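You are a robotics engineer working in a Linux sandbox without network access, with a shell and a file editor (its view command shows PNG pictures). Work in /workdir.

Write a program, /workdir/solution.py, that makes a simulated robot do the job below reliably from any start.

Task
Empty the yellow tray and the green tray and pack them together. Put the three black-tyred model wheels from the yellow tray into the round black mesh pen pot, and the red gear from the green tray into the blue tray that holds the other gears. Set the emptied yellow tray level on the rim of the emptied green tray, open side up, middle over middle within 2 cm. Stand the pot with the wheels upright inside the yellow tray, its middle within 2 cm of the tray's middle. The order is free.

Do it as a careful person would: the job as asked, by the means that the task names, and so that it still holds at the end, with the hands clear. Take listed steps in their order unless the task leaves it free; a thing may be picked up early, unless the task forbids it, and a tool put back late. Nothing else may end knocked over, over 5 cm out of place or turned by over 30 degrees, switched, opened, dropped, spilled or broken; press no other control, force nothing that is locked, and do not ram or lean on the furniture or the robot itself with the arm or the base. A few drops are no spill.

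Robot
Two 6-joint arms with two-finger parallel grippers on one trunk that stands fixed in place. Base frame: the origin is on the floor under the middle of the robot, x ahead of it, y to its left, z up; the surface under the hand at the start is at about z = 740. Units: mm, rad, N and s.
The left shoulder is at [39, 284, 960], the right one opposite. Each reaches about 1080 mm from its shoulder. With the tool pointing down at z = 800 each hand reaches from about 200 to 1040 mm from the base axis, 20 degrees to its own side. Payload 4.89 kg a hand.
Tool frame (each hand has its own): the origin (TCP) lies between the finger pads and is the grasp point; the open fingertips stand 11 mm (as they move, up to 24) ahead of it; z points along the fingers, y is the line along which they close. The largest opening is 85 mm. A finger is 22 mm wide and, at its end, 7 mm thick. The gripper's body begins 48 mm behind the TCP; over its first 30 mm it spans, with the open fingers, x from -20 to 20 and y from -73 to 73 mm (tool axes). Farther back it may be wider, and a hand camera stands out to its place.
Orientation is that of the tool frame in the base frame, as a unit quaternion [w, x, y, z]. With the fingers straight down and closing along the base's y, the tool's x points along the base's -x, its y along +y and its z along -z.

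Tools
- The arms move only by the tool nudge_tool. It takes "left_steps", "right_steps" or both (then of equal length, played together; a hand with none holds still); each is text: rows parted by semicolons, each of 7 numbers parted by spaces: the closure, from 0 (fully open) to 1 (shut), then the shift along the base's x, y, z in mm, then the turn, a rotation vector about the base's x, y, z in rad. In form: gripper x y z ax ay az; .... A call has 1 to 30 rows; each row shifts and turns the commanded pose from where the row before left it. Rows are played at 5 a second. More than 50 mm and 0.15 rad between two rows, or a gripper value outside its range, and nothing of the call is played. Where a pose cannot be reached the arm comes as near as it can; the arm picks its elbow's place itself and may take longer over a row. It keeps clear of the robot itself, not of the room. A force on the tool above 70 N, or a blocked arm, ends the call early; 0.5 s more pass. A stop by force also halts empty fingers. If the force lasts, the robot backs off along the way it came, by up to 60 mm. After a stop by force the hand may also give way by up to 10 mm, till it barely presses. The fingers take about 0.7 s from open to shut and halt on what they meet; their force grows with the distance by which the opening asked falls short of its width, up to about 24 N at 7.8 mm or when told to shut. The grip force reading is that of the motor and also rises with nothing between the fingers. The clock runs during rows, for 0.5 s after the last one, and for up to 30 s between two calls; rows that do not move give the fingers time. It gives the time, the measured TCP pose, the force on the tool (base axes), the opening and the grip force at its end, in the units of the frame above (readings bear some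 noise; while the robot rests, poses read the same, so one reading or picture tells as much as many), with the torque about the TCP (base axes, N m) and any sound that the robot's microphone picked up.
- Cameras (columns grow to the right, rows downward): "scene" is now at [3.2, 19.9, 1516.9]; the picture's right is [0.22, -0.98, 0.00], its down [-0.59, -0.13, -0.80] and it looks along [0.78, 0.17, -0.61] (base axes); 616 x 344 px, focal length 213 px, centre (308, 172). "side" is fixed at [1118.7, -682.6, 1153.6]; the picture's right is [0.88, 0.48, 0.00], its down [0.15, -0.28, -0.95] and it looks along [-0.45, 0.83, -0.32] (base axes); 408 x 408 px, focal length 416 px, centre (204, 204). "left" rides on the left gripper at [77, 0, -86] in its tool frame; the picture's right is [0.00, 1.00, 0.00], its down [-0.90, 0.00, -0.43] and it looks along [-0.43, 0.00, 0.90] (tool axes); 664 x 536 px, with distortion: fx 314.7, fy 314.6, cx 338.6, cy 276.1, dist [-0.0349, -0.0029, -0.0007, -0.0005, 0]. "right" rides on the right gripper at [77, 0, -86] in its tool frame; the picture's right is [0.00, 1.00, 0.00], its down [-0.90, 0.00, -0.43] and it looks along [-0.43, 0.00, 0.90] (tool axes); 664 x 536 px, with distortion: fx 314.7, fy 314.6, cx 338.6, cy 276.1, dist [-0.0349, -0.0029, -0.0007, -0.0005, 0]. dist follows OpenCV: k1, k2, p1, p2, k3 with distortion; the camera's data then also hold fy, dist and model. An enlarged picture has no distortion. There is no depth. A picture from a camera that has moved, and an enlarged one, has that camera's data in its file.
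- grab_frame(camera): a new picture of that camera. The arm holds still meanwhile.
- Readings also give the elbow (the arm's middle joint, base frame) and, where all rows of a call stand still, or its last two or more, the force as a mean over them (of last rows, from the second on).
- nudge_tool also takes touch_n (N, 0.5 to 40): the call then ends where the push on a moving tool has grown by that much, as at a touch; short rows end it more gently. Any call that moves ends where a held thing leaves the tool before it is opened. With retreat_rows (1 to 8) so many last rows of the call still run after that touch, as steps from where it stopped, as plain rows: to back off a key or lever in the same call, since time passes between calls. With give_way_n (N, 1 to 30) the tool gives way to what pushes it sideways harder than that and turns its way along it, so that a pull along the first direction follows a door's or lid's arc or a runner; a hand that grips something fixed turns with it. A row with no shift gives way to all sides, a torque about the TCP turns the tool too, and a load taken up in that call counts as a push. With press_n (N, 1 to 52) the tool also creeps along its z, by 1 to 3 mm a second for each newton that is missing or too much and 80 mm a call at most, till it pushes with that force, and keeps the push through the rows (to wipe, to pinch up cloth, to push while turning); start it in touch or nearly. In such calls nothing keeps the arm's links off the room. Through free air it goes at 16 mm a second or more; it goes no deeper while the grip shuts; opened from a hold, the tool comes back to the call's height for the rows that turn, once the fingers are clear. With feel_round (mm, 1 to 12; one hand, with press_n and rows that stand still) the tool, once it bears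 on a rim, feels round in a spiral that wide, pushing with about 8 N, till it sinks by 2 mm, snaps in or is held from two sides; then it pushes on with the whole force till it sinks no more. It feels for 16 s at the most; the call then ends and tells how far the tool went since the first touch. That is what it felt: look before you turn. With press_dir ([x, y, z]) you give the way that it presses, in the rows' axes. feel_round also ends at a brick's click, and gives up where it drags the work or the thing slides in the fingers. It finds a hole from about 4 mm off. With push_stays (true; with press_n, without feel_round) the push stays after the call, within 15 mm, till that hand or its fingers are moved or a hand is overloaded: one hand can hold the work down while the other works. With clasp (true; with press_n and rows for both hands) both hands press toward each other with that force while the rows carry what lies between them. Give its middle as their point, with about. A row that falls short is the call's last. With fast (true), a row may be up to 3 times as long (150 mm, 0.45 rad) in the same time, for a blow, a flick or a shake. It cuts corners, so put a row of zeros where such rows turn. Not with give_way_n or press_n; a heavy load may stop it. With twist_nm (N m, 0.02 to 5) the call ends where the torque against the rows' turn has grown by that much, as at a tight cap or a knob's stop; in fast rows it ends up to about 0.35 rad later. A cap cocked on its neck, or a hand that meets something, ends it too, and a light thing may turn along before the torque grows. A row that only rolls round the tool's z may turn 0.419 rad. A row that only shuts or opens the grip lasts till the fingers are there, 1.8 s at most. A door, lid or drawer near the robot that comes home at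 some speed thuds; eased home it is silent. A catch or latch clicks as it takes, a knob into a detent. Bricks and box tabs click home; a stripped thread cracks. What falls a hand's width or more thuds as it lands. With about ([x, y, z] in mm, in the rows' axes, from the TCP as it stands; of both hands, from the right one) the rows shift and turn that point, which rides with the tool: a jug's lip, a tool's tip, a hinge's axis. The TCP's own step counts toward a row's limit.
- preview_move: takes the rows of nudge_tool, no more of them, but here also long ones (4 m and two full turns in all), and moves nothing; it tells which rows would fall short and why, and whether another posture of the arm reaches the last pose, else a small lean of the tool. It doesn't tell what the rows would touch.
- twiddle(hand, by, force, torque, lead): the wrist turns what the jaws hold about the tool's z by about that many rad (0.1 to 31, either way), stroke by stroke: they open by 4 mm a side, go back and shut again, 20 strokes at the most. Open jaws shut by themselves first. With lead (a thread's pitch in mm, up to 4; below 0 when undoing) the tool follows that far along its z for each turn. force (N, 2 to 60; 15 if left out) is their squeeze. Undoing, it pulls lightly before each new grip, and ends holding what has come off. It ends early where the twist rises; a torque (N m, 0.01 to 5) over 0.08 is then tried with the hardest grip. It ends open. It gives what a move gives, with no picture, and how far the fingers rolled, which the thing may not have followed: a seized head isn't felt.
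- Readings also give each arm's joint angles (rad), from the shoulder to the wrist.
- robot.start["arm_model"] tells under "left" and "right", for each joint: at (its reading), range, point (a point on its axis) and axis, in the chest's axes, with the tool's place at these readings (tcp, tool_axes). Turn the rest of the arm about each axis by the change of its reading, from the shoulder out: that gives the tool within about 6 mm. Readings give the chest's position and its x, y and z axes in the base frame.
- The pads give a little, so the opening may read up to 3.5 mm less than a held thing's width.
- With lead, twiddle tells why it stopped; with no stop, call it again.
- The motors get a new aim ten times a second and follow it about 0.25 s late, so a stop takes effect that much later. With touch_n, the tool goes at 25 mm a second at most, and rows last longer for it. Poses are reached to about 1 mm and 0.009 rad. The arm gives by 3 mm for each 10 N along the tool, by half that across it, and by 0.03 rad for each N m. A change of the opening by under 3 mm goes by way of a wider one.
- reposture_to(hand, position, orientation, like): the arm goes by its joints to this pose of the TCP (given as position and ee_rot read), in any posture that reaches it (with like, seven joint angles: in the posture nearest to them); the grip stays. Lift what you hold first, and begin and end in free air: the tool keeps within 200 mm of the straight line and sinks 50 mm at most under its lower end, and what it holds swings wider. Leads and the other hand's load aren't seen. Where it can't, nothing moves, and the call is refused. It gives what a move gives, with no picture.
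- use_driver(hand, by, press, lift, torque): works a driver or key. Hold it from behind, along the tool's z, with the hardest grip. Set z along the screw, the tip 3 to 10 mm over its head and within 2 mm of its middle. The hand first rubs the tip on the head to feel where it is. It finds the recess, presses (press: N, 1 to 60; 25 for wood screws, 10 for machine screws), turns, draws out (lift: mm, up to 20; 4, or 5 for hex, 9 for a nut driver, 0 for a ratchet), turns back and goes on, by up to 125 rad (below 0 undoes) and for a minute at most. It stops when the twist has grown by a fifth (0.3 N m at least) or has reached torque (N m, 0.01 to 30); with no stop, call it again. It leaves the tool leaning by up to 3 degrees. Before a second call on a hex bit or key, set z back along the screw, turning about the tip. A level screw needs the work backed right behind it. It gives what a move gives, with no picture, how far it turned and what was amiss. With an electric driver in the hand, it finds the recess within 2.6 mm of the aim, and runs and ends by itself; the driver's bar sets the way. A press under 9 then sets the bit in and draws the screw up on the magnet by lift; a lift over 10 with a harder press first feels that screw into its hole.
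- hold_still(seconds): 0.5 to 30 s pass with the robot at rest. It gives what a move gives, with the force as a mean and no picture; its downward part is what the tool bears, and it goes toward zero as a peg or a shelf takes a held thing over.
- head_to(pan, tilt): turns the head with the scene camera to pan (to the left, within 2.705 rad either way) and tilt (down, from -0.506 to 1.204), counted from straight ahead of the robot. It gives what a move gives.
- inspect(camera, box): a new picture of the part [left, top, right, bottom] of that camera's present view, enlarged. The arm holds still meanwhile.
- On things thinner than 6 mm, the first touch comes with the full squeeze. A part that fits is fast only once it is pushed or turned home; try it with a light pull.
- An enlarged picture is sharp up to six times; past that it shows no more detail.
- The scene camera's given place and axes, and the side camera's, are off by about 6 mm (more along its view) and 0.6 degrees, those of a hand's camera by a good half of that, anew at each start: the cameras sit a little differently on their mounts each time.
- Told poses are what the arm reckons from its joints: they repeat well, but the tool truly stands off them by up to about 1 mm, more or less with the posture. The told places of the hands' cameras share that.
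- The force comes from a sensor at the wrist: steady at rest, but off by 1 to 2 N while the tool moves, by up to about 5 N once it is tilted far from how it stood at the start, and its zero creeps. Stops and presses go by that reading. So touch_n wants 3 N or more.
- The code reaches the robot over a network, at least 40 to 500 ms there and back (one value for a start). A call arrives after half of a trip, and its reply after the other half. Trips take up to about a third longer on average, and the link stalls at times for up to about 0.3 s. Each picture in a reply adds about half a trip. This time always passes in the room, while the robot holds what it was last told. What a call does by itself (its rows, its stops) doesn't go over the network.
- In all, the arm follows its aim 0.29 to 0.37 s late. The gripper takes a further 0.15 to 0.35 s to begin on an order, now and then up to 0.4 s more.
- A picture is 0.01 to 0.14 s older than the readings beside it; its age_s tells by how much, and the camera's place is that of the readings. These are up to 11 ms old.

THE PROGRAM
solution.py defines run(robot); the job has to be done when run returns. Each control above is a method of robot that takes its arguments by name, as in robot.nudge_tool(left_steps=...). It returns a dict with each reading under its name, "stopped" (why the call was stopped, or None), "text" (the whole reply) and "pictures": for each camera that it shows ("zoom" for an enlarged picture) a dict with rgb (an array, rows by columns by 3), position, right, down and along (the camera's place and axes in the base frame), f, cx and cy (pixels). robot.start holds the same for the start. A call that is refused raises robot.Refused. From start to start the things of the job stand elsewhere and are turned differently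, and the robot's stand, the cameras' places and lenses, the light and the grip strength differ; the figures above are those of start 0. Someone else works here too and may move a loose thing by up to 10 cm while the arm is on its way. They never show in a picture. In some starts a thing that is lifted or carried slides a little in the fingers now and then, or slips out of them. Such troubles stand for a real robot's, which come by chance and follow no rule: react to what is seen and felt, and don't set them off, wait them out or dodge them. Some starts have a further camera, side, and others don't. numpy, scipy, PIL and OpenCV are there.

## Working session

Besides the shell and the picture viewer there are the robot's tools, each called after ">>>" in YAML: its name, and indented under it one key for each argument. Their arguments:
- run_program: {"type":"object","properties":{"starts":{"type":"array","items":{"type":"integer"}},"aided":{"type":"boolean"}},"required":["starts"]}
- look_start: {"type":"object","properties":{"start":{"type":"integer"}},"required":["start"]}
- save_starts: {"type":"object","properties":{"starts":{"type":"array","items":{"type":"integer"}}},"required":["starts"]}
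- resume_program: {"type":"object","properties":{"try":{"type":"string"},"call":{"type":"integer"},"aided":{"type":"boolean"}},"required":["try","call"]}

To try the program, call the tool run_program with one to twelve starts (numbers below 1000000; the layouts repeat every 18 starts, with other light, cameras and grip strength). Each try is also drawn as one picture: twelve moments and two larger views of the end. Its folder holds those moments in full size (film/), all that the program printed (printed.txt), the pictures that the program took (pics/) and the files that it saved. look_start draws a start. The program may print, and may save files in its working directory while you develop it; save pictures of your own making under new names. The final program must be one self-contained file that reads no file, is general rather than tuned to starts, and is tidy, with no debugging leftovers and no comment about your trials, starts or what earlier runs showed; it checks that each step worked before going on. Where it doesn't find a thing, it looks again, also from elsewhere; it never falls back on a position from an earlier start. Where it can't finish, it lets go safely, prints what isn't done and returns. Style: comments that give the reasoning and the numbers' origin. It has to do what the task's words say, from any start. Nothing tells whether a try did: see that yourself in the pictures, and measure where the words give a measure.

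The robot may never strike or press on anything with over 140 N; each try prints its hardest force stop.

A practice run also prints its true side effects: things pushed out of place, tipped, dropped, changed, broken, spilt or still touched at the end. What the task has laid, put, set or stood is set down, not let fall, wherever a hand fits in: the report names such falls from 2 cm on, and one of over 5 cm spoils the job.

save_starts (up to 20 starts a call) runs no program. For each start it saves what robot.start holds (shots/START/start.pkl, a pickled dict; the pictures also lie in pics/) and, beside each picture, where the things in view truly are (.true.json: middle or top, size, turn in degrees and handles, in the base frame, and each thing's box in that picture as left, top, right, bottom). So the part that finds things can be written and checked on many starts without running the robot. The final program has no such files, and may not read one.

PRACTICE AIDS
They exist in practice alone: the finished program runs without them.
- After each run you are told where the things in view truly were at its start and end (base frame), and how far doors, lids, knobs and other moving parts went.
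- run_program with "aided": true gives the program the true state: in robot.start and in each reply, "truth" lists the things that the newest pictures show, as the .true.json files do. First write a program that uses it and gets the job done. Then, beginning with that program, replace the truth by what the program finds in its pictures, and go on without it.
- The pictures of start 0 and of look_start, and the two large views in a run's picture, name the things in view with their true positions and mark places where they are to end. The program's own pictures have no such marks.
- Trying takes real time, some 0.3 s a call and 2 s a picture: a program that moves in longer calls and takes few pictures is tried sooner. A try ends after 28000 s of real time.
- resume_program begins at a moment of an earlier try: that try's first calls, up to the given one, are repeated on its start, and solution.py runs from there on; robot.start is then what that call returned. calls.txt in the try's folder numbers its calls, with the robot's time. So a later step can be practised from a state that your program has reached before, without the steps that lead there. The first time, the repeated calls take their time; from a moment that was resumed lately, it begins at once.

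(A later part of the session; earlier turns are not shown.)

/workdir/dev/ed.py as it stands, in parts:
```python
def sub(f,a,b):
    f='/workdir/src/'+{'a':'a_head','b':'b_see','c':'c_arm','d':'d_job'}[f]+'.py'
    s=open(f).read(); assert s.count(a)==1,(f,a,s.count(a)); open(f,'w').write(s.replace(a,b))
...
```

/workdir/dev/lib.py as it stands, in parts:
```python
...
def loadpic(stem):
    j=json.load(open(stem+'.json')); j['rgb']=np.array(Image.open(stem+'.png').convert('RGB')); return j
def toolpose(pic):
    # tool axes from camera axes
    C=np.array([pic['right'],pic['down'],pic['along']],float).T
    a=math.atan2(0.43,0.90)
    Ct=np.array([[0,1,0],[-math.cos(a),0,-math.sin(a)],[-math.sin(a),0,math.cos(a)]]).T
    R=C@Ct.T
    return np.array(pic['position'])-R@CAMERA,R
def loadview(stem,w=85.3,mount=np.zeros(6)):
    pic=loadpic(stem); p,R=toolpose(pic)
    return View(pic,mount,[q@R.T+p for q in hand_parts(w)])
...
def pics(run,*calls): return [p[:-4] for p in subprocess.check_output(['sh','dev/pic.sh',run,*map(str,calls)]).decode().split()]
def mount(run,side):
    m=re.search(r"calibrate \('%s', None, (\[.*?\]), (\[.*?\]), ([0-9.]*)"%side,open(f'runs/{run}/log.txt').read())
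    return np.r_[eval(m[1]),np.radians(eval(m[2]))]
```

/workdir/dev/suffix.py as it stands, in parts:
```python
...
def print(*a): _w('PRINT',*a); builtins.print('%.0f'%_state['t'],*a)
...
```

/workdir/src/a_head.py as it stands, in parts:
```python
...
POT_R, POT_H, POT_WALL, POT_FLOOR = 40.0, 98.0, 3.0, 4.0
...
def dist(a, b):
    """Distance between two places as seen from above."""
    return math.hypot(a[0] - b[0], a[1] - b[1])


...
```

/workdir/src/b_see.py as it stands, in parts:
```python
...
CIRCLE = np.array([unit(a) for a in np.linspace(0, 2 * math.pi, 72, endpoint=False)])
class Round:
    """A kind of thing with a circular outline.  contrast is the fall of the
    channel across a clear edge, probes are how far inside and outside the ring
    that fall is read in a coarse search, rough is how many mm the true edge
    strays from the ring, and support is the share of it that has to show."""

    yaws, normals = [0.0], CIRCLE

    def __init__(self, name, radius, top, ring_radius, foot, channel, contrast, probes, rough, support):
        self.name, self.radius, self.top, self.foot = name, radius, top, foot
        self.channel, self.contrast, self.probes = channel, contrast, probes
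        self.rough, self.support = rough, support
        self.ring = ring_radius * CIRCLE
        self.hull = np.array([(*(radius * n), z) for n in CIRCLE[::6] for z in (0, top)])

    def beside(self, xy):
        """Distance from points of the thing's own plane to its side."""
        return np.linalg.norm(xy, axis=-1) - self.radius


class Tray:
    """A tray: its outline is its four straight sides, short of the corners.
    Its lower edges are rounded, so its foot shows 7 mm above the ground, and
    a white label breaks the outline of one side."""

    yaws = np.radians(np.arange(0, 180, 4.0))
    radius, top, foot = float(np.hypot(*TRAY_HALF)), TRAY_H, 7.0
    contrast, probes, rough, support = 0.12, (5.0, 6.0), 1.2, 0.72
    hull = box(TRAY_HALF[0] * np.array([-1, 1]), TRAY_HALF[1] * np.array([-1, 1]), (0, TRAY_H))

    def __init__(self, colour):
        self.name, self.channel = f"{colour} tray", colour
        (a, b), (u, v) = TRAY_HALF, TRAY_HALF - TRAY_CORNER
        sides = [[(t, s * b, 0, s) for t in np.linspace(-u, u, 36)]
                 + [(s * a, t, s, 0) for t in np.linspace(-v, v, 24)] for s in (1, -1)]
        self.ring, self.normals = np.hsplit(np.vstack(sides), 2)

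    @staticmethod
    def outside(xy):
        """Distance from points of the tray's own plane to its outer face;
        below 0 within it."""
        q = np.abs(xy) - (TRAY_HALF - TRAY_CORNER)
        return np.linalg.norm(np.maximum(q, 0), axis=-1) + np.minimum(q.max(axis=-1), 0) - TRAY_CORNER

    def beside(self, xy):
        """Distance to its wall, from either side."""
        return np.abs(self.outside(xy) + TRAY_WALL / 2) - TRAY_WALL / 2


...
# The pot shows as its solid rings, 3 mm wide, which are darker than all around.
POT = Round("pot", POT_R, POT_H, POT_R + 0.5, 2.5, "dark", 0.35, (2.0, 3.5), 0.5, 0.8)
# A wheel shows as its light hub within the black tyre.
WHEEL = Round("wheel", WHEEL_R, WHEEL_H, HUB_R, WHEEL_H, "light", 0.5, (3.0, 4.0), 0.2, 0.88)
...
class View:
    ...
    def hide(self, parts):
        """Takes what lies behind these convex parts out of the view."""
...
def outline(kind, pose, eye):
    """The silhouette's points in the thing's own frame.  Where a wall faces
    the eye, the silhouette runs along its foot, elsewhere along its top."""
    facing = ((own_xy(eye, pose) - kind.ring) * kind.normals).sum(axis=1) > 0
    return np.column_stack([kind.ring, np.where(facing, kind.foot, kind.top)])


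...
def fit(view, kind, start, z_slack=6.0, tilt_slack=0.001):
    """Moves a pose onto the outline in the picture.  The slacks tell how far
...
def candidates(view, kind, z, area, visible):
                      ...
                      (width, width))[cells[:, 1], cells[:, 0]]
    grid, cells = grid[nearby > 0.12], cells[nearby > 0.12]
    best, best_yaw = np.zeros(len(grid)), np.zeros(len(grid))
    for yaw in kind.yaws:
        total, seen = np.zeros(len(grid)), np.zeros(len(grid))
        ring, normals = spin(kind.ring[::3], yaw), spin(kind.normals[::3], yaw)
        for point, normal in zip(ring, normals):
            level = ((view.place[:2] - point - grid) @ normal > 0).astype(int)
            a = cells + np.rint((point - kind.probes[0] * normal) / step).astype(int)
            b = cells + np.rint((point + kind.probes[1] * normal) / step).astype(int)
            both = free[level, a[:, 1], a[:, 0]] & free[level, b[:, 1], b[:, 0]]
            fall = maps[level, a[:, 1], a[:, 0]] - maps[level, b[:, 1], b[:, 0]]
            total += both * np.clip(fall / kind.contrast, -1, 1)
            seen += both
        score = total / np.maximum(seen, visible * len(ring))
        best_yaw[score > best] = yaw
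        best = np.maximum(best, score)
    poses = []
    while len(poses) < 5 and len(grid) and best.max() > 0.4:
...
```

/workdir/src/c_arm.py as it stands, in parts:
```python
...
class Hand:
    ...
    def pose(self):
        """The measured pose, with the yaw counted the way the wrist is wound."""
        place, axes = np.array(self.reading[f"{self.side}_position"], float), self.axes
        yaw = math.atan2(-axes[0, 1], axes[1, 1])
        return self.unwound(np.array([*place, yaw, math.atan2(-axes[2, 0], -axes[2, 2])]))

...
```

```bash
cd /workdir && sed -n 1,420p src/d_job.py
```

```text
# ---------------------------------------------------------------------------
# The job
# ---------------------------------------------------------------------------

# A tray squarely on its twin would stand on 3 mm of rim and tip in at the
# least offset.  Turned by 15 degrees it bears on all four sides of the rim.
STACK_TURN = math.radians(15)
# The task allows 20 mm; half of that is kept for the errors of measuring.
CENTRED = 10.0
# The deepest grip is 27 mm, so a load can't slide down farther than this and
# still hang in the fingers.
HEADROOM = 30.0

PITCHES = sorted(np.arange(-0.7, 0.71, 0.1).round(1), key=abs)

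# Where the hands look from when a thing is not where it was: 360 mm over the
# desk, each picture covers some 500 x 800 mm of it.
STATIONS = [("right", 700, -200), ("right", 660, -420), ("right", 600, -40),
            ("left", 700, 160), ("left", 620, 340), ("left", 760, 0)]

# One way to take a thing: the point of the tool frame that goes to place, the
# hand's yaw and opening, the gap between an open pad and the thing, and how
# many mm of room it is worth to avoid this way.
Option = namedtuple("Option", "point place yaw opening gap cost")
Grasp = namedtuple("Grasp", "pose opening score")


class Job:
    def __init__(self, robot):
        self.refused = robot.Refused
        self.hands = {side: Hand(robot, side) for side in ("left", "right")}
        self.left, self.right = self.hands["left"], self.hands["right"]
        self.at = {}                   # the last seen pose of each kind but the wheels
        self.wheels = []               # the last seen poses of the wheels outside the pot
        self.delivered = 0             # wheels let go inside the pot's mouth
        self.vacated = None            # where the yellow tray stood on the desk
        self.doubted = None            # the pose at which a thing last seemed to be gone
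        self.bumps = 0                 # how often a finger has met something

    # ----- room to move -----

    def things(self, but=None):
        """The known things as (kind, pose), without the one at this pose."""
        known = list(self.at.items()) + [(WHEEL, pose) for pose in self.wheels]
        return [(kind, pose) for kind, pose in known if pose is not but]

    def ground(self, hand, place):
        """The height of the tray's floor or the desk at a place."""
        return max([hand.table] + [
            pose[2] + TRAY_FLOOR for kind, pose in self.things(but=place)
            if isinstance(kind, Tray) and kind.outside(own_xy(place, pose)) < 0])

    def clearance(self, hand, pose, opening, but=None):
        """The least distance between the hand and the known things.  They all
        rise from below, so the way straight down to the pose is as free."""
        points = from_tool(hand_points(opening), pose)
        # The camera keeps 50 mm over the desk, above the clutter that isn't known.
        least = from_tool(np.array([105.0, 0, -82]), pose)[2] - hand.table - 50
        for kind, at in self.things(but):
            if dist(at, pose) < kind.radius + 170:
                top = placed(kind.hull, at)[:, 2].max()
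                near = points[points[:, 2] < top + least]
                if len(near):
                    least = min(least, np.maximum(kind.beside(own_xy(near, at)), near[:, 2] - top).min())
        return least

    def skyline(self, hand, start, goal):
        """The height of the highest known thing along a way, or of a tray."""
        radius = 110.0
        if hand.load:
            radius = max(radius, np.linalg.norm(hand.load.hull[:, :2], axis=1).max())
        way = np.linspace(start[:2], goal[:2], 25)
        return max([hand.table + TRAY_H] + [
            placed(kind.hull, at)[:, 2].max() for kind, at in self.things()
            if kind.beside(own_xy(way, at)).min() < radius])

    def travel(self, hand, goal, opening=None):
        """Sends the other arm out of the way, then goes to a pose."""
        for other in self.hands.values():
            if other is not hand and dist(other.pose, self.home(other)) > 20:
                self.hop(other, self.home(other))
        if opening is not None and hand.lowest(hand.pose) > self.skyline(hand, hand.pose, hand.pose):
            hand.opening = opening
        self.hop(hand, goal)
        if opening is not None and hand.opening != opening:
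            hand.fingers(opening)

    def hop(self, hand, goal):
        """Up, across and down.  A load goes just over what is on the way, so
        that it can't fall far; the empty hand goes higher."""
        start, goal = hand.pose, hand.unwound(goal)
        level = self.skyline(hand, start, goal) + HEADROOM
        if not hand.load and dist(start, goal) > 150:
            level = max(level, hand.table + POT_H + 30)
        way = [raised(pose, max(0, level - hand.lowest(pose))) for pose in (start, goal)]
        hand.move(*way, goal, step=30.0 if hand.load else 45.0)

    def hover(self, hand, pose, opening=None):
        """Goes over a pose, above all that stands there."""
        over = max(self.skyline(hand, pose, pose), hand.lowest(pose)) + HEADROOM
        self.travel(hand, raised(pose, over - hand.lowest(pose)), opening)

    @staticmethod
    def home(hand):
        """Out of the other arm's way, short of the desk and above all on it."""
        return np.array([450.0, hand.sign * 480, TABLE_Z + 340, 0, 0])

    def nearest(self, place):
        return min(self.hands.values(), key=lambda hand: dist(hand.base, place))

    # ----- looking -----

    def look(self, hand, place, sight, turn=0.0):
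        """A picture of a place from as near to place + sight as the arm gets."""
        now, distance = hand.pose, np.linalg.norm(sight)
        floor = self.skyline(hand, place, place) + HEADROOM
        options = []
        for yaw in hand.heading(place) + np.arange(-2.8, 2.81, 0.2):
            for pitch in [hand.load.pitch] if hand.load else np.arange(-0.825, 0.9, 0.1):
                pose = hand.viewpoint(place, distance, yaw, pitch)
                pose = raised(pose, max(0, floor - hand.lowest(pose)))
                astray = dist(from_tool(CAMERA, pose), place + sight) / distance
                far = dist(pose, hand.drawn_in(pose)) / 100
                if abs(hand.strain(pose)[1]) < 2.85:
                    options.append((astray + 3 * far + 0.12 * abs(yaw - now[3] - turn), tuple(pose)))
        self.travel(hand, np.array(min(options)[1]), None if hand.load else OPEN)
        return hand.snap()

    def unblocked(self, view, kind):
        """A picture without what is known to stand in front of a kind."""
        view = copy.copy(view)
        for other in {GREEN: (YELLOW, POT), YELLOW: (POT,), WHEEL: (POT,)}.get(kind, ()):
            if other in self.at:
                view.hide([placed(other.hull, self.at[other])])
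        return view

    def search(self, hand, view, kind, area=DESK, visible=0.6, **slacks):
        """What a picture shows of a kind, at the levels where it can stand."""
        levels = hand.table + np.array({YELLOW: [0, TRAY_H], POT: [0, TRAY_H + TRAY_FLOOR],
                                        GEAR: [TRAY_FLOOR], WHEEL: [TRAY_FLOOR]}.get(kind, [0]))
        return [settled(view, kind, pose, levels)
                for pose in search(self.unblocked(view, kind), kind, levels, area, visible, **slacks)]

    def survey(self, kind, first):
        """Yields the places at which a kind is seen from one station after
        another, beginning with the stations of the first hand."""
        for side, x, y in sorted(STATIONS, key=lambda station: station[0] != first.side):
            hand = self.hands[side]
            self.travel(hand, np.array([x, y, TABLE_Z + 360, 0, 0.2]), OPEN)
            view = hand.snap()
            for other in (POT, YELLOW, GREEN, BLUE):
                if other is not kind and other not in self.at:
                    self.at.update((other, pose) for pose in self.search(hand, view, other)[:1])
            yield from self.search(hand, view, kind)

    def close_look(self, hand, kind, guess, turn=0.0):
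        """Looks for a thing within 125 mm of a guess; someone may have moved it
        by 100.  Gives its pose and the picture, or None."""
        # From above, an error in height doesn't shift what is seen.
        sight = np.array([0, 0, 290.0 if isinstance(kind, Tray) else 215.0])
        for _ in range(3):
            view = self.look(hand, guess[:3] + [0, 0, kind.top], sight, turn)
            found = self.search(hand, view, kind, around(guess, 125))
            if not found and kind in HELD:
                # What has slipped out of the fingers may lean on something.
                found = self.search(hand, view, kind, around(guess, 125), z_slack=20.0, tilt_slack=0.3)
            if kind is WHEEL:
                self.note_wheels(found, guess)
            if not found:
                return None
            if kind is not WHEEL:
                self.at[kind] = found[0]
            if dist(found[0], guess) < 25:
                return found[0], view
            guess = found[0]
        return None

    def note_wheels(self, found, middle):
        self.wheels = found + [wheel for wheel in self.wheels
                               if np.abs(wheel - middle)[:2].max() > 125]

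    def locate(self, kind, hand=None):
        """Finds a thing from close by, where it was seen last or else anywhere
        on the desk.  Gives its pose and the picture."""
        last = [pose for other, pose in self.things() if other is kind]
        first = hand or (self.nearest(last[0]) if last else self.right)
        for guess in itertools.chain(last, self.survey(kind, first)):
            seen = self.close_look(hand or self.nearest(guess), kind, guess)
            if seen:
                return seen
        raise Trouble(f"the {kind.name} can't be found")

    def still_there(self, hand, kind, pose):
        """A last look, from just over a thing, at whether it has been moved.
        Too little of it in view is no news, and neither is a second alarm at a
        place where a close look has found the thing again since the first."""
        seen = fit(hand.snap(), kind, pose, z_slack=2.0)
        if seen.visible < 0.12 or (seen.support > 0.5 and dist(seen.pose, pose) < 5):
            return True
        if self.doubted is not None and dist(self.doubted, pose) < 4:
            return True
        self.doubted = pose
        return False

    def calibrate(self, hand, place):
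        """A camera sits some 3 mm and 0.35 degrees off its told place, more
        than the room beside a wheel in a corner.  The hubs and the gear, seen
        with the hand turned and pitched, give that error and the desk's height."""
        heading, marks, sights = hand.heading(place), [], []
        for distance, turn, pitch in ((400, 0, 0.2), (270, 1.4, -0.35), (270, 0, 0.35), (270, -1.4, -0.1)):
            self.travel(hand, hand.viewpoint(place + [0, 0, 20], distance, heading + turn, pitch), OPEN)
            view = hand.snap()
            for kind in (WHEEL, GEAR):
                for pose in self.search(hand, view, kind, around(place, 230), visible=0.9):
                    near = [i for i, (k, p) in enumerate(marks) if k is kind and dist(p, pose) < 22]
                    if not near:
                        marks.append((kind, pose))
                    sights.append((near[0] if near else len(marks) - 1, view,
                                   view.project(pose[:3] + [0, 0, kind.top])))
        if len(sights) - len(marks) < 4:
            raise Trouble(f"the {hand.side} camera has seen too little to be calibrated")

        def errors(x):
            result = []
            for i, view, pixel in sights:
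                view.remount(x[:6])
                # A rounded edge shows about 1.2 mm below the top.
                top = [*x[7 + 2 * i:9 + 2 * i], x[6] + TRAY_FLOOR + marks[i][0].top - 1.2]
                result.append(view.project(np.array(top)) - pixel)
            return np.concatenate(result)

        x = first = np.concatenate([np.zeros(6), [TABLE_Z]] + [pose[:2] for _, pose in marks])
        spread = np.array([3.0, 3.0, 5.0] + [0.006] * 3 + [1.5] + [30.0] * 2 * len(marks))
        for scale in (5.0, 0.6):       # a middle is found to about 0.3 px
            x = least_squares(lambda v: np.concatenate([soft(errors(v), scale) / 0.3, (v - first) / spread]),
                              x, x_scale=spread).x
        if np.percentile(np.abs(errors(x)), 85) > 1.0:
            raise Trouble(f"the pictures of the {hand.side} camera don't agree")
        hand.mount, hand.table = x[:6], x[6]

    # ----- taking and setting down -----

    def best_grasp(self, hand, options, lift, but):
        """The grasp with the most room, up to 6 mm, and pitched no more than
        reach needs.  After each bump room counts for more."""
        weight, best = 1 + self.bumps, Grasp(None, None, -math.inf)
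        for option in options:
            cost = option.cost + 0.2 * abs(wrap(option.yaw - hand.heading(option.place)))
            for pitch in PITCHES:
                pose = hand.unwound(pose_with(option.point, option.place, option.yaw, pitch))
                if weight * min(option.gap, 6) - cost - 8 * abs(pitch) <= best.score:
                    break
                if hand.reaches(pose, raised(pose, lift)):
                    room = min(option.gap, 6, self.clearance(hand, pose, option.opening, but))
                    if room > 0.8 and weight * room - cost - 8 * abs(pitch) > best.score:
                        best = Grasp(pose, option.opening, weight * room - cost - 8 * abs(pitch))
                    break
        return best if best.pose is not None else None

    @staticmethod
    def across(kind, place):
        """The ways to grip a disc across, with the fingertips at this place.
        Beside a disc in a corner there is no room for a finger, unless the
        pads, 22 mm wide, are set back from the disc's middle; from 11 mm on
        they hold it with their edges."""
        tips = np.array([0, 0, tip_ahead(2 * kind.radius)])
        return [Option(tips + [side * back, 0, 0], place, yaw, 2 * (kind.radius + gap), gap, cost)
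                for back, cost in ((0, 0), (4, 0.3), (7, 1), (11, 3), (15, 4.5))
                for side in ((1, -1) if back else (1,))
                for gap in (6, 4, 3, 2) for yaw in np.radians(np.arange(0, 360, 3))]

    def approach(self, hand, kind, at, grasp):
        """Brings the open fingers just over a thing and makes sure that it is still there."""
        if grasp is None:
            raise Trouble(f"the fingers can't get at the {kind.name}")
        self.hover(hand, grasp.pose, grasp.opening)
        if not self.still_there(hand, kind, at):
            raise Trouble(f"the {kind.name} is no longer where it was seen")

    def take(self, hand, kind, at, grasp, short):
        """Takes a thing; the fingers may stop so many mm short of the grasp."""
        self.approach(hand, kind, at, grasp)
        if hand.lower(grasp.pose) and hand.pose[2] > grasp.pose[2] + short:
            self.bumps += 1
            raise Trouble(f"a finger has met something at the {kind.name}")
        self.shut_on(hand, kind, at)

    def shut_on(self, hand, kind, at):
        hand.fingers(0.0)
        if not hand.holds(kind):
            raise Trouble(f"the fingers have missed the {kind.name}")
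        # Between the pads a thing keeps only its tilt about their closing line.
        pose, line = hand.pose, hand.axes[:2, 1]
        lean = at[4:] @ line
        hull = placed(kind.hull, np.array([*at[:4], *(lean * line)]))
        hand.load = Load(kind, to_tool(hull, pose), to_tool(at[:3], pose), pose[4] + lean, pose)
        self.at.pop(kind, None)
        self.wheels = [wheel for wheel in self.wheels if wheel is not at]

    def let_go(self, hand, by=7.0):
        """Opens by so much a side and draws the fingers out upward."""
        load, hand.load = hand.load, None
        if load:
            foot, corner = from_tool(np.array([load.foot, load.hull[-1]]), hand.pose)
            yaw = math.atan2(*(corner - foot)[1::-1]) - math.atan2(*load.kind.hull[-1, 1::-1])
            if load.kind is WHEEL:
                self.wheels.append(level_pose(foot))
            else:
                self.at[load.kind] = level_pose(foot, yaw)
        hand.fingers(min(OPEN, hand.width + 2 * by))
        hand.move(raised(hand.pose, 55))

    def bring_over(self, hand, kind, plan):
        """Carries the load over a thing.  plan gives the pose of release for
        the thing's pose; if the thing has been moved, it is found again."""
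        for _ in range(3):
            at = self.at[kind]
            release = plan(at)
            # A load held by its side would hide the thing, so for the last
            # look the hand itself goes over the middle.
            aside = np.array([0, hand.load.foot[1], 0])
            self.hover(hand, np.array([*from_tool(aside, release), *release[3:]]))
            if self.still_there(hand, kind, at):
                if abs(aside[1]) > 10:
                    self.hover(hand, release)
                return release
            # The load hides a part of the picture, so a second look is turned.
            if not (self.close_look(hand, kind, at) or self.close_look(hand, kind, at, turn=2.0)):
                break
        raise Trouble(f"the {kind.name} is no longer where it was seen")

    def set_down(self, hand, release):
        """Lowers the load till it bears.  If it has swung in the fingers, one
        edge touches early, and 10 N more turn it flat."""
        if hand.lower(raised(release, -6)) and hand.pose[2] > release[2] + 7:
            hand.lower(raised(release, -6), force=10.0)
        if hand.pose[2] > release[2] + HEADROOM - 2:
            raise Trouble(f"something is in the way under the {hand.load.kind.name}")
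        self.let_go(hand)

    @staticmethod
    def releases(hand, place, lift, yaws=None, pitches=(0,)):
        """Yields the reachable poses that put the load's foot at a place, tilted
        by these pitches.  With no yaws given, the least turn comes first."""
        if yaws is None:
            yaws = hand.pose[3] + np.array(sorted(np.arange(-3.1, 3.11, 0.1), key=abs))
        for pitch, yaw in itertools.product(pitches, yaws):
            pose = hand.unwound(pose_with(hand.load.foot, place, yaw, hand.load.pitch + pitch))
            if hand.reaches(pose, raised(pose, lift)):
                yield pose

    # ----- the gear -----

    def gear_step(self):
        blue, view = self.locate(BLUE, self.left)
        taken = self.taken_floor(view, blue)
        gear, _ = self.locate(GEAR)
        if BLUE.outside(own_xy(gear, blue)) < -GEAR_R / 2:
            return True
        hand = self.nearest(gear)
        gear[2] = self.ground(hand, gear)
        grasp = self.best_grasp(hand, self.across(GEAR, gear[:3] + [0, 0, 1]), 70, gear)
        self.approach(hand, GEAR, gear, grasp)
        # The gear is only 6 mm thick, so the floor is felt for.  The tips then
        # rise by what they gain in closing, and by 0.7 mm.
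        gain = tip_ahead(2 * GEAR_R) - tip_ahead(grasp.opening)
        if not hand.lower(raised(grasp.pose, -gain - 8)) or hand.lowest(hand.pose) > gear[2] + 9:
            self.bumps += 1
            raise Trouble("the floor beside the gear wasn't felt where it should be")
        gear[2] = hand.lowest(hand.pose)
        hand.move(raised(hand.pose, gain + 0.7))
        self.shut_on(hand, GEAR, gear)
        release = self.bring_over(hand, BLUE, lambda tray: self.gear_release(hand, tray, taken))
        hand.lower(raised(release, -4))
        if hand.pose[2] > release[2] + 17:
            raise Trouble("something is in the way in the blue tray")
        # Off what the fingers may bear on, so that opening doesn't shift it.
        hand.move(raised(hand.pose, 1.0))
        self.let_go(hand, 4.0)
        return False

    @staticmethod
    def taken_floor(view, tray):
        """The points of a tray's floor, in its own frame, that aren't blue."""
        xy = np.stack(np.meshgrid(np.arange(-88, 89, 2.0), np.arange(-58, 59, 2.0)), axis=-1)
        points = np.dstack([xy, np.full(xy.shape[:2], TRAY_FLOOR + GEAR_H / 2)])
        blue = view.sample(view.channel("blue"), view.project(placed(points, tray)))
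        return xy[blue < 0.6 * np.percentile(blue, 75)]

    def gear_release(self, hand, tray, taken):
        """Over the barest bit of the blue tray's floor that the hand gets to.
        The tray may be beyond reach of an upright hand: the gear then goes in
        tilted, down to its edge, and settles by about a centimetre."""
        inner = TRAY_HALF - TRAY_WALL - GEAR_R - 4
        spots = box(np.linspace(-inner[0], inner[0], 33), np.linspace(-inner[1], inner[1], 19), [TRAY_FLOOR])
        gaps = np.linalg.norm(spots[:, None, :2] - taken, axis=2)
        covered = np.maximum(GEAR_R + 4 - gaps, 0).sum(axis=1) / 100
        yaws = hand.heading(tray) + np.array([0, 2.8, -2.8, 0.4, -0.4, 2.4, -2.4])
        best = (math.inf, None)
        for i in np.argsort(covered):
            if covered[i] > best[0]:
                break
            for yaw in yaws:
                pose = next(self.releases(hand, placed(spots[i], tray), 70, [yaw], PITCHES), None)
                if pose is not None and covered[i] + 8 * abs(pose[4]) < best[0]:
                    pose = raised(pose, tray[2] + TRAY_FLOOR - hand.lowest(pose))
                    if self.clearance(hand, pose, 2 * GEAR_R + 8) > 3.5:
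                        best = (covered[i] + 8 * abs(pose[4]), pose)
        if best[1] is None:
            raise Trouble("the blue tray is out of reach")
        return best[1]

    # ----- the wheels -----

    @staticmethod
    def wheels_in(pot, view):
        """The wheels stack flat in the pot, so the height of the top one,
        which its hub's size gives, tells their number."""
```

```bash
cd /workdir && sed -n '421,$p' src/d_job.py
```

```text
        levels = pot[2] + POT_FLOOR + WHEEL_H * np.arange(3)
        hubs = search(view, WHEEL, levels, around(pot, 14), z_slack=15.0)
        return round((hubs[0][2] - levels[0]) / WHEEL_H) + 1 if hubs else 0

    def wheels_step(self):
        pot, view = self.locate(POT)
        inside = self.wheels_in(pot, view)
        # One picture gives the tray and its wheels, and so the room between them.
        hand = self.nearest(pot)
        yellow, view = self.locate(YELLOW, hand)
        found = self.search(hand, view, WHEEL, around(yellow, 125))
        self.note_wheels(found, yellow)
        if found:
            wheel = min(found, key=lambda pose: dist(pose, yellow))
        elif inside >= 3:
            return True
        else:
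            try:
                wheel, _ = self.locate(WHEEL, hand)
            except Trouble:
                # None is left outside, so those let go in the pot are there, if not flat.
                if self.delivered >= 3:
                    return True
                raise
        if tilt(wheel) < 0.1:
            wheel[2] = self.ground(hand, wheel)
        # The fingertips stay 8 mm above the wheel's foot, which hangs free below them.
        grasp = self.best_grasp(hand, self.across(WHEEL, wheel[:3] + [0, 0, 8]), 50, wheel)
        self.take(hand, WHEEL, wheel, grasp, short=5)
        release = self.bring_over(hand, POT, lambda at: self.wheel_release(hand, at))
        if hand.lower(release) and hand.pose[2] > release[2] + 4:
            raise Trouble("the wheel doesn't enter the pot")
        self.let_go(hand, 6.0)
        self.wheels.pop()
        self.delivered += 1
        return False

    def wheel_release(self, hand, pot):
        """Fingers round a wheel span 82 mm and the pot's mouth is 74 mm, so they
        stop 4 mm over the rim with the wheel hanging into the mouth."""
        pitches = [pitch for pitch in PITCHES if abs(pitch) < 0.45]
        for pose in self.releases(hand, pot[:3] + [0, 0, POT_H], 25, pitches=pitches):
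            fingertips = from_tool(hand_points(2 * WHEEL_R), pose)[:, 2].min()
            return raised(pose, pot[2] + POT_H + 4 - fingertips)
        raise Trouble("the pot is out of reach")

    # ----- the yellow tray -----

    def centred_on_green(self, hand, yellow):
        """Under the yellow tray, two sides of the green one show from low over
        a corner; they have to be where a centred tray would have them."""
        corners = [unit(yellow[3] + angle) for angle in np.radians([45, 135, 225, 315])]
        corner = max(corners, key=lambda c: c @ (hand.base - yellow[:3])[:2])
        view = self.unblocked(self.look(hand, yellow[:3], np.array([*(280 * corner), 160])), GREEN)
        green = max((fit(view, GREEN, level_pose([*yellow[:2], hand.table], yellow[3] + turn), z_slack=1.0)
                     for turn in (STACK_TURN, -STACK_TURN)), key=lambda found: found.support)
        if green.support < 0.6 or green.visible < 0.25:
            return False
        self.at[GREEN] = green.pose
        return dist(green.pose, yellow) < CENTRED

    def stack_step(self):
        hand = self.left
        yellow, _ = self.locate(YELLOW, hand)
        if yellow[2] < hand.table + 10 and tilt(yellow) < 0.06:
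            self.locate(GREEN, hand)
        elif (abs(yellow[2] - hand.table - TRAY_H) < 7 and tilt(yellow) < 0.06
              and self.centred_on_green(hand, yellow)):
            return True
        if POT in self.at and YELLOW.outside(own_xy(self.at[POT], yellow)) < 0:
            self.park_pot(hand)
            return False
        if self.vacated is None:
            self.vacated = level_pose([*yellow[:2], hand.table], yellow[3])
        # The middle of a long wall is pinched: the weight then has the least
        # lever and doesn't twist the tray between the pads.
        tips = np.array([0, 0, tip_ahead(TRAY_WALL)])
        walls = [placed(np.array([0, s * (TRAY_HALF[1] - TRAY_WALL / 2), 13]), yellow) for s in (1, -1)]
        grasp = self.best_grasp(hand, [
            Option(tips, wall, yellow[3] + turn, opening, opening / 2 - 3, 0)
            for opening in (24, 14) for wall in walls for turn in (0, math.pi)], 70, yellow)
        self.take(hand, YELLOW, yellow, grasp, short=10)

        def release(under):
            yaws = [under[3] + turn + half for turn in (STACK_TURN, -STACK_TURN) for half in (0, math.pi)]
            yaws.sort(key=lambda yaw: abs(wrap(yaw - grasp.pose[3])))
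            for pose in self.releases(hand, under[:3] + [0, 0, TRAY_H], 25, yaws):
                return pose
            raise Trouble("the green tray is out of reach")

        self.set_down(hand, self.bring_over(hand, GREEN, release))
        return False

    # ----- the pot -----

    def pot_grasp(self, hand, pot):
        """The rim is pinched, 22 mm deep: 6 mm over the third wheel.  The side
        toward the arm leaves the most reach for setting it down."""
        tips = np.array([0, 0, tip_ahead(POT_WALL)])
        middle = POT_R - POT_WALL / 2
        return self.best_grasp(hand, [
            Option(tips, placed(np.array([*(middle * unit(side - pot[3])), POT_H - 22]), pot),
                   side + turn, 24, 6, 0.5 * (1 + math.cos(side - hand.heading(pot))))
            for side in np.arange(0, 2 * math.pi, 0.2) for turn in (math.pi / 2, -math.pi / 2)], 70, pot)

    def take_pot(self, hand):
        pot, _ = self.locate(POT, hand)
        self.take(hand, POT, pot, self.pot_grasp(hand, pot), short=11)

    def pot_release(self, hand, *places):
        for place in places:
            for pose in self.releases(hand, place, 60):
                return pose
        raise Trouble("the place for the pot is out of reach")

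    def park_pot(self, hand):
        """Stands the pot where the yellow tray stood, which is free for sure."""
        self.take_pot(hand)
        release = self.pot_release(hand, *placed(box((0, -45, 45), [0], [0]), self.vacated))
        self.hover(hand, release)
        self.set_down(hand, release)

    def pot_step(self):
        yellow = self.at[YELLOW]
        pot, _ = self.locate(POT)
        if abs(pot[2] - yellow[2] - TRAY_FLOOR) < 8 and tilt(pot) < 0.06 and dist(pot, yellow) < CENTRED:
            return True
        hand = self.nearest(yellow)
        grasp = self.pot_grasp(hand, pot)
        if (grasp is None or grasp.pose[4]) and dist(pot, self.vacated) > 70:
            # No arm spans the whole way, so the other one brings it nearer.
            self.park_pot(self.nearest(pot))
            return False
        self.take_pot(hand)
        self.set_down(hand, self.bring_over(
            hand, YELLOW, lambda tray: self.pot_release(hand, tray[:3] + [0, 0, TRAY_FLOOR])))
        return False

    # ----- all of it -----

    def calibration_step(self):
        """Each camera is calibrated over the things that its hand will take."""
        for hand, kinds in ((self.right, [YELLOW]), (self.left, [YELLOW, GEAR])):
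            if not hand.mount.any():
                places = [self.locate(kind, hand)[0][:3] for kind in kinds]
                self.calibrate(hand, np.mean(places, axis=0))
        return True

    def withdraw_step(self):
        for hand in self.hands.values():
            self.hop(hand, self.home(hand))
        return True

    def free_hands(self):
        """After a trouble a load goes back to where it was taken, and shut
        fingers open and come clear."""
        for hand in self.hands.values():
            if hand.load and hand.holds(hand.load.kind):
                self.hover(hand, hand.load.taken)
                hand.lower(raised(hand.load.taken, -6))
            if hand.opening == 0:
                self.let_go(hand, 3.0 if hand.width > 20 else 7.0)

    def attempt(self, step, rounds):
        """A step looks, and either finds its work done or does a piece of it.
        So every piece is checked, and done again if it has failed."""
        for _ in range(rounds):
            try:
                self.free_hands()
                if step():
                    return True
            except (Trouble, self.refused) as trouble:
                print(f"Looking again: {trouble}.")
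        return False

    def run(self):
        self.attempt(self.calibration_step, 3)
        gear = self.attempt(self.gear_step, 8)
        wheels = self.attempt(self.wheels_step, 14)
        stack = pot = False
        # The second pass checks that the pot hasn't shifted the tray under it.
        for _ in range(2 if gear and wheels else 0):
            stack = self.attempt(self.stack_step, 8)
            pot = stack and self.attempt(self.pot_step, 8)
            if not pot:
                break
        clear = self.attempt(self.withdraw_step, 4)
        undone = [what for what, done in (
            ("the red gear is not in the blue tray", gear),
            ("not all three wheels are in the pot", wheels),
            ("the yellow tray is not level and centred on the green one", stack),
            ("the pot is not upright and centred in the yellow tray", pot),
            ("the hands are not clear", clear)) if not done]
        print(f"Not done: {'; '.join(undone)}." if undone else "Done.")


def run(robot):
    Job(robot).run()
```

```bash
cd /workdir && cat /tmp/t.py; echo ------; cat dev/lib.py; echo -----; cat dev/suffix.py; echo ----; cat dev/lg.sh dev/pic.sh; ls runs; ls dev
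```

```text
exec(open('/workdir/dev/lib.py').read())
rng=np.random.default_rng(0)
for run in ('012_start1','012_start2','012_start3','012_start4'):
    L=open(f'runs/{run}/log.txt').read().split('\n'); last={}; w=85
    for l in L:
        m=re.match(r"\[\d+ #(\d+)\] close_look \('(\w+)', '([\w ]+)', (\[.*\])\)",l)
        if m: last[m[3]]=np.array(eval(m[4]))
        m=re.match(r"\[\d+ #(\d+)\]   mv (\w+) .* w ([0-9.]+)",l)
        if m: side,w=m[2],float(m[3])
        m=re.match(r"\[\d+ #(\d+)\]   still\? pot .*\] (.*)",l)
        if m:
            p=pics(run,m[1])[0]; v=loadview(p,w,mount(run,side)); P=last['pot']
            if w>40:
                t,R=toolpose(loadpic(p)); v.hide([WHEEL.hull+[P[0],P[1],t[2]-26]])
            f=fit(v,POT,P,z_slack=2); out=[]
            for d in (8,12,20,40,70):
                S=[]
                for a in np.arange(12)*math.pi/6:
                    Q=P+np.r_[d*unit(a),0,0,0,0]; g=fit(v,POT,Q,z_slack=2); S.append(1.5 if g.visible<0.12 else g.support if dist(g.pose,Q)<5 else 0)
                out.append(max(S))
            print(run,m[1],round(w),m[2],'|',round(dist(f.pose,P),1),np.round(f[1:],2),np.round(out,2))
            if run=='012_start3' and w>40: draw(v,[(POT,P)],'/tmp/o%s.png'%m[1],3,(230,150,450,380))
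------
import sys,pickle,glob,json,time
from PIL import Image
exec(open('/workdir/src/a_head.py').read()+open('/workdir/src/b_see.py').read()+open('/workdir/src/c_arm.py').read()+open('/workdir/src/d_job.py').read())
def loadpic(stem):
    j=json.load(open(stem+'.json')); j['rgb']=np.array(Image.open(stem+'.png').convert('RGB')); return j
def toolpose(pic):
    # tool axes from camera axes
    C=np.array([pic['right'],pic['down'],pic['along']],float).T
    a=math.atan2(0.43,0.90)
    Ct=np.array([[0,1,0],[-math.cos(a),0,-math.sin(a)],[-math.sin(a),0,math.cos(a)]]).T
    R=C@Ct.T
    return np.array(pic['position'])-R@CAMERA,R
def loadview(stem,w=85.3,mount=np.zeros(6)):
    pic=loadpic(stem); p,R=toolpose(pic)
    return View(pic,mount,[q@R.T+p for q in hand_parts(w)])
def draw(v,items,out,scale=2,crop=None):
    im=np.clip(v.rgb*(0.5+0.5*v.free[...,None]),0,255).astype(np.uint8)
    im=cv2.resize(im,None,fx=scale,fy=scale,interpolation=cv2.INTER_CUBIC)
    for kind,pose in items:
        for p in v.project(placed(outline(kind,pose,v.place),pose)): cv2.circle(im,(int((p[0]+.5)*scale),int((p[1]+.5)*scale)),1,(255,0,255),-1)
        e=find_edges(v,kind,pose,2.0)
        for p in e.pixels: cv2.circle(im,(int((p[0]+.5)*scale),int((p[1]+.5)*scale)),1,(0,255,255),-1)
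    if crop: im=im[crop[1]*scale:crop[3]*scale,crop[0]*scale:crop[2]*scale]
    Image.fromarray(im).save(out)
NAMES={'model wheel':WHEEL,'pen pot':POT,'wheels tray':YELLOW,'spare gears tray':GREEN,'gears tray':BLUE,'thirty-six-tooth gear':GEAR}
def truths(T):
    T=T['things'] if isinstance(T,dict) else T
    o=[]
    for t in T:
        k=NAMES.get(t['name'])
        if k:
            c=t.get('centre',t.get('top'))
            z=t['foot_top_z'][0] if t.get('foot_top_z') else 740
            if all(dist(c,p)>5 for kk,p in o if kk is k): o.append((k,level_pose([c[0],c[1],z],math.radians(t['yaw']))))
    return o
def hid(p,R,w): return [q@R.T+p for q in hand_parts(w)]
def datasets():
    for f in sorted(glob.glob('/workdir/runs/007*/data.pkl')):
        D=pickle.load(open(f,'rb'))
        T=truths([t for d in D for t in (d['truth']['things'] if isinstance(d['truth'],dict) else d['truth'])])
        for side in ('left','right'):
            yield f[14:-9]+side,[View(d['pic'],np.zeros(6),hid(d['p'],d['R'],d['w'])) for d in D if d['side']==side],T
    T=truths([t for f in glob.glob('/workdir/shots/0/pics/*.true.json') for t in json.load(open(f))['things']])
    for side in ('left','right'):
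        yield '009'+side,[loadview(s[:-4]) for s in sorted(glob.glob(f'/workdir/runs/009_start0/pics/*_{side}.png'))[:9]],T
def shots():
    for d in sorted(glob.glob('/workdir/shots/*'),key=lambda s:int(s.split('/')[-1])):
        st=pickle.load(open(d+'/start.pkl','rb'))
        T=truths([t for f in glob.glob(d+'/pics/*.true.json') for t in json.load(open(f))['things']])
        for h in ('left','right'):
            q=st[h+'_ee_rot']; R=Rotation.from_quat([*q[1:],q[0]]).as_matrix()
            yield d[9:]+h,[View(st['pictures'][h],np.zeros(6),hid(np.array(st[h+'_position']),R,85.3))],T
import subprocess,re
def pics(run,*calls): return [p[:-4] for p in subprocess.check_output(['sh','dev/pic.sh',run,*map(str,calls)]).decode().split()]
def mount(run,side):
    m=re.search(r"calibrate \('%s', None, (\[.*?\]), (\[.*?\]), ([0-9.]*)"%side,open(f'runs/{run}/log.txt').read())
    return np.r_[eval(m[1]),np.radians(eval(m[2]))]
-----

# ---- dev logging ----
import builtins, time as _time
_log=open('log.txt','w'); _state={'t':0,'n':0,'truth':{}}
def _w(*a): _log.write('[%.0f #%d] '%(_state['t'],_state['n'])+' '.join(map(str,a))+'\n'); _log.flush()
def print(*a): _w('PRINT',*a); builtins.print('%.0f'%_state['t'],*a)
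def _r(v): return None if v is None else np.round(np.array(v,float),2).tolist()
class _Spy:
    def __init__(s,r): s._r=r; s.start=r.start; s.Refused=r.Refused
    def __getattr__(s,n):
        f=getattr(s._r,n)
        def g(**k):
            r=f(**k); _state['n']+=1; _state['t']=r.get('t',_state['t'])
            if n=='nudge_tool':
                h='left' if 'left_steps' in k else 'right'
                _w('  mv',h,k[h+'_steps'].count(';')+1,'touch' if 'touch_n' in k else '',r[h+'_position'],'F',r[h+'_force'],'w',r[h+'_grip_width'],(r['stopped'] or '').replace('the force on the tool changed by as much as was asked','TOUCH')[:110],*[x for x in r['text'].split('\n') if 'sound' in x or 'heard' in x])
            if 'truth' in r and r['truth']:
                T=r['truth']; T=T['things'] if isinstance(T,dict) else T
                now={(t['name'][:6],tuple(t['centre']),t['yaw'] if 'tray' in t['name'] else 0,t['tilt']) for t in T if t['name'] in('model wheel','pen pot','wheels tray','spare gears tray','thirty-six-tooth gear','gears tray') and 'centre' in t}
                new=now-set(_state['truth']); _state['truth'].update(dict.fromkeys(new))
                if new: _w('  TRUE',sorted(new))
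            return r
        return g
def _trace(cls,name,fmt):
    f=getattr(cls,name); static=isinstance(cls.__dict__[name],staticmethod)
    def g(*a,**k):
        t0=_time.process_time(); r=f(*a,**k); _w(name,fmt(a,r),'cpu %.1f'%(_time.process_time()-t0)); return r
    setattr(cls,name,staticmethod(g) if static else g)
_trace(Job,'close_look',lambda a,r:(a[1].side,a[2].name,r and _r(r[0])))
_trace(Job,'note_wheels',lambda a,r:[_r(w[:3]) for w in a[0].wheels])
_trace(Job,'calibrate',lambda a,r:(a[1].side,r,_r(a[1].mount[:3]),_r(np.degrees(a[1].mount[3:])),_r(a[1].table)))
_trace(Job,'best_grasp',lambda a,r:r and (_r(r.pose),r.opening,_r(r.score)))
_trace(Job,'wheels_in',lambda a,r:r)
_trace(Job,'gear_release',lambda a,r:_r(r))
_fit=fit
def _still(s,hand,kind,pose,_f=Job.still_there):
    global fit
    def spy(*a,**k):
        r=_fit(*a,**k); _w('  still?',kind.name,_r(r.pose-pose),_r(r.support),_r(r.visible)); return r
    fit=spy
    try: return _f(s,hand,kind,pose)
    finally: fit=_fit
Job.still_there=_still
_run=run
def run(robot): _run(_Spy(robot))
----
# usage: lg.sh run from_t to_t [all]
awk -v a=$2 -v b=$3 '{t=substr($1,2)+0; if(t>=a&&t<=b)print}' /workdir/runs/$1/log.txt | ( [ -n "$4" ] && cat || grep -v '  mv\|note_wh' ) | sed 's/ cpu [0-9.]*//; s/, 0.0, 0.0\]/]/; s/, -0.0, 0.0\]/]/; s/, 0.0, -0.0\]/]/; s/, -0.0, -0.0\]/]/' | cut -c1-${W:-170}
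# usage: pic.sh run call -> picture file of that grab call
python3 - "$@" <<'PY'
import sys,glob
run=sys.argv[1]; calls=[l.split() for l in open(f'/workdir/runs/{run}/calls.txt')]
g=[int(c[0]) for c in calls if c[-1]=='grab_frame']
P=[p for p in sorted(glob.glob(f'/workdir/runs/{run}/pics/*.png'),key=lambda p:int(p.split('/')[-1].split('_')[0])) if not p.split('/')[-1].startswith('000')]
for c in sys.argv[2:]: print(P[g.index(int(c))])
PY
002_start0
003_start0
004_start0
005_start0
006_start1
006_start2
006_start3
006_start4
006_start5
006_start6
006_start7
006_start8
007_start11
007_start15
007_start17
007_start9
009_start0
010_start0
011_start0
012_start1
012_start2
012_start3
012_start4
aided.py
aided_head.py
base.py
build.sh
ed.py
edge.py
evalsee.py
geom.py
geom2.py
geom3.py
lg.sh
lib.py
list.py
m.png
m0.png
m1.png
m2.png
mos.py
pic.sh
suffix.py
```

```bash
cd /workdir && cat dev/ed.py && cat > /tmp/e.py <<'EOF'
exec(open('dev/ed.py').read())
sub('b','''    """A kind of thing with a circular outline.  contrast is the fall of the
    channel across a clear edge, probes are how far inside and outside the ring
    that fall is read in a coarse search, rough is how many mm the true edge
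    strays from the ring, and support is the share of it that has to show."""

    yaws, normals = [0.0], CIRCLE

    def __init__(self, name, radius, top, ring_radius, foot, channel, contrast, probes, rough, support):
        self.name, self.radius, self.top, self.foot = name, radius, top, foot
        self.channel, self.contrast, self.probes = channel, contrast, probes
        self.rough, self.support = rough, support
''','''    """A kind of thing with a circular outline.  contrast is the fall of the
    channel across a clear edge, probes are how far inside and outside the ring
    that fall is read in a coarse search, rough is how many mm the true edge
    strays from the ring, support is the share of it that has to show, and
    taper is how much narrower the ring is at the foot."""

    yaws, normals = [0.0], CIRCLE

    def __init__(self, name, radius, top, ring_radius, foot, channel,
                 contrast, probes, rough, support, taper=0.0):
        self.name, self.radius, self.top, self.foot = name, radius, top, foot
        self.channel, self.contrast, self.probes = channel, contrast, probes
        self.rough, self.support, self.taper = rough, support, taper
''')
sub('b','contrast, probes, rough, support = 0.12, (5.0, 6.0), 1.2, 0.72','contrast, probes, rough, support, taper = 0.12, (5.0, 6.0), 1.2, 0.72, 0.0')
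sub('b','''    return np.column_stack([kind.ring, np.where(facing, kind.foot, kind.top)])''','''    return np.column_stack([kind.ring - kind.taper * facing[:, None] * kind.normals,
                            np.where(facing, kind.foot, kind.top)])''')
EOF
python3 /tmp/e.py; cat > /tmp/t2.py <<'EOF'
exec(open('/workdir/dev/lib.py').read())
cases=[]
for run in ('012_start1','012_start2','012_start3','012_start4'):
    L=open(f'runs/{run}/log.txt').read().split('\n'); last={}; w=85
    for l in L:
        m=re.match(r"\[\d+ #(\d+)\] close_look \('(\w+)', '([\w ]+)', (\[.*\])\)",l)
        if m: last[m[3]]=np.array(eval(m[4]))
        m=re.match(r"\[\d+ #(\d+)\]   mv (\w+) .* w ([0-9.]+)",l)
        if m: side,w=m[2],float(m[3])
        m=re.match(r"\[\d+ #(\d+)\]   still\? pot .*\] (.*)",l)
        if m:
            p=pics(run,m[1])[0]; v=loadview(p,w,mount(run,side)); P=last['pot']
            if w>40:
                t,R=toolpose(loadpic(p)); v.hide([WHEEL.hull+[P[0],P[1],t[2]-26]])
            cases.append((run,m[1],w,v,P))
for taper in (0,1,2,3,4,5,6):
    POT.taper=taper
    r=[]
    for run,n,w,v,P in cases:
        f=fit(v,POT,P,z_slack=2); r.append((dist(f.pose,P),f.support,f.pose[2]-P[2]))
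    r=np.array(r); print(taper,np.round(r.mean(0),2),np.round(r[:,0].max(),1),np.round(r[:,1].min(),2))
pickle.dump(0,open('/tmp/x','wb'))
EOF
export OMP_NUM_THREADS=1; python3 /tmp/t2.py
```

```text
def sub(f,a,b):
    f='/workdir/src/'+{'a':'a_head','b':'b_see','c':'c_arm','d':'d_job'}[f]+'.py'
    s=open(f).read(); assert s.count(a)==1,(f,a,s.count(a)); open(f,'w').write(s.replace(a,b))
def between(f,a,b,new):
    f='/workdir/src/'+{'a':'a_head','b':'b_see','c':'c_arm','d':'d_job'}[f]+'.py'
    s=open(f).read(); assert s.count(a)==1,(a,s.count(a)); i=s.index(a); j=s.index(b,i) if b else len(s); open(f,'w').write(s[:i]+new+s[j:])
0 [1.8  0.86 0.46] 3.6 0.68
1 [1.63 0.84 0.46] 2.6 0.73
2 [0.71 0.9  0.6 ] 1.4 0.81
3 [0.61 0.89 0.59] 1.4 0.76
4 [1.18 0.86 0.41] 1.9 0.76
5 [2.07 0.81 0.27] 2.8 0.68
6 [2.91 0.67 0.19] 4.4 0.55
```

```bash
cd /workdir && cat > /tmp/e.py <<'EOF'
exec(open('dev/ed.py').read())
sub('b','''POT = Round("pot", POT_R, POT_H, POT_R + 0.5, 2.5, "dark", 0.35, (2.0, 3.5), 0.5, 0.8)''','''POT = Round("pot", POT_R, POT_H, POT_R + 0.5, 2.5, "dark", 0.35, (2.0, 3.5), 0.5, 0.8, taper=2.5)''')
sub('b','''            a = cells + np.rint((point - kind.probes[0] * normal) / step).astype(int)
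            b = cells + np.rint((point + kind.probes[1] * normal) / step).astype(int)
''','''            edge = np.array([point, point - kind.taper * normal])
            a = cells + np.rint((edge - kind.probes[0] * normal) / step).astype(int)[level]
            b = cells + np.rint((edge + kind.probes[1] * normal) / step).astype(int)[level]
''')
EOF
python3 /tmp/e.py; export OMP_NUM_THREADS=1; (python3 dev/evalsee.py p > /tmp/ev1.txt 2>&1 &); python3 /tmp/t.py; sleep 100; cat /tmp/ev1.txt | tail -30
```

```text
012_start1 120 56 0.82 0.53 | 0.2 [1.   0.53] [0.53 0.69 0.59 0.   0.  ]
012_start1 133 56 0.81 0.44 | 0.7 [0.97 0.47] [0.6  0.61 0.47 0.4  0.25]
012_start1 146 54 0.89 0.39 | 0.9 [0.93 0.42] [0.   0.61 0.48 0.45 0.26]
012_start2 60 55 0.92 0.53 | 0.3 [0.86 0.51] [0.49 0.54 0.48 0.   0.  ]
012_start2 73 56 0.78 0.44 | 0.2 [0.91 0.47] [0.43 0.39 0.59 0.41 0.  ]
012_start2 86 55 0.85 0.47 | 0.8 [0.91 0.47] [0.58 0.61 0.41 0.43 0.12]
012_start3 60 56 0.72 0.5 | 0.5 [0.95 0.53] [0.51 0.63 0.69 0.   0.  ]
012_start3 73 55 0.77 0.43 | 0.2 [0.94 0.44] [0.58 0.62 0.5  0.31 0.  ]
012_start3 86 54 0.73 0.36 | 0.6 [0.74 0.38] [0.   0.58 0.63 0.32 0.1 ]
012_start3 120 24 0.86 0.71 | 0.1 [0.88 0.71] [0.38 0.4  0.43 0.45 0.29]
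012_start3 133 24 0.84 0.71 | 0.6 [0.96 0.69] [0.45 0.46 0.46 0.42 0.12]
012_start3 147 24 0.96 0.72 | 0.5 [0.88 0.72] [0.31 0.41 0.39 0.62 0.19]
012_start4 60 56 0.59 0.51 | 0.5 [0.87 0.53] [0.58 0.53 0.48 0.22 0.25]
012_start4 74 56 0.88 0.44 | 0.5 [0.89 0.49] [0.5  0.5  0.48 0.17 0.18]
012_start4 87 56 0.87 0.42 | 0.9 [0.85 0.46] [0.72 0.52 0.7  0.32 0.11]
012_start4 122 24 0.9 0.72 | 1.1 [0.82 0.71] [0.33 0.31 0.28 0.45 0.16]
FALSE 009left5 pot 0 [793.0, -197.0, 740.0, 0.0] 0.93 0.78
MISS 009left5 pot [802.0, -217.0, 740.0] 0.45 0.61 True
MISS shots/4left0 pot [726.0, -171.0, 740.0] 0.64 0.65 True
pot 60 support [0.75 0.85 0.94 1.  ] dz [0. 0.] [-2.6 -1.1  4.3  8.2  8.8]
```

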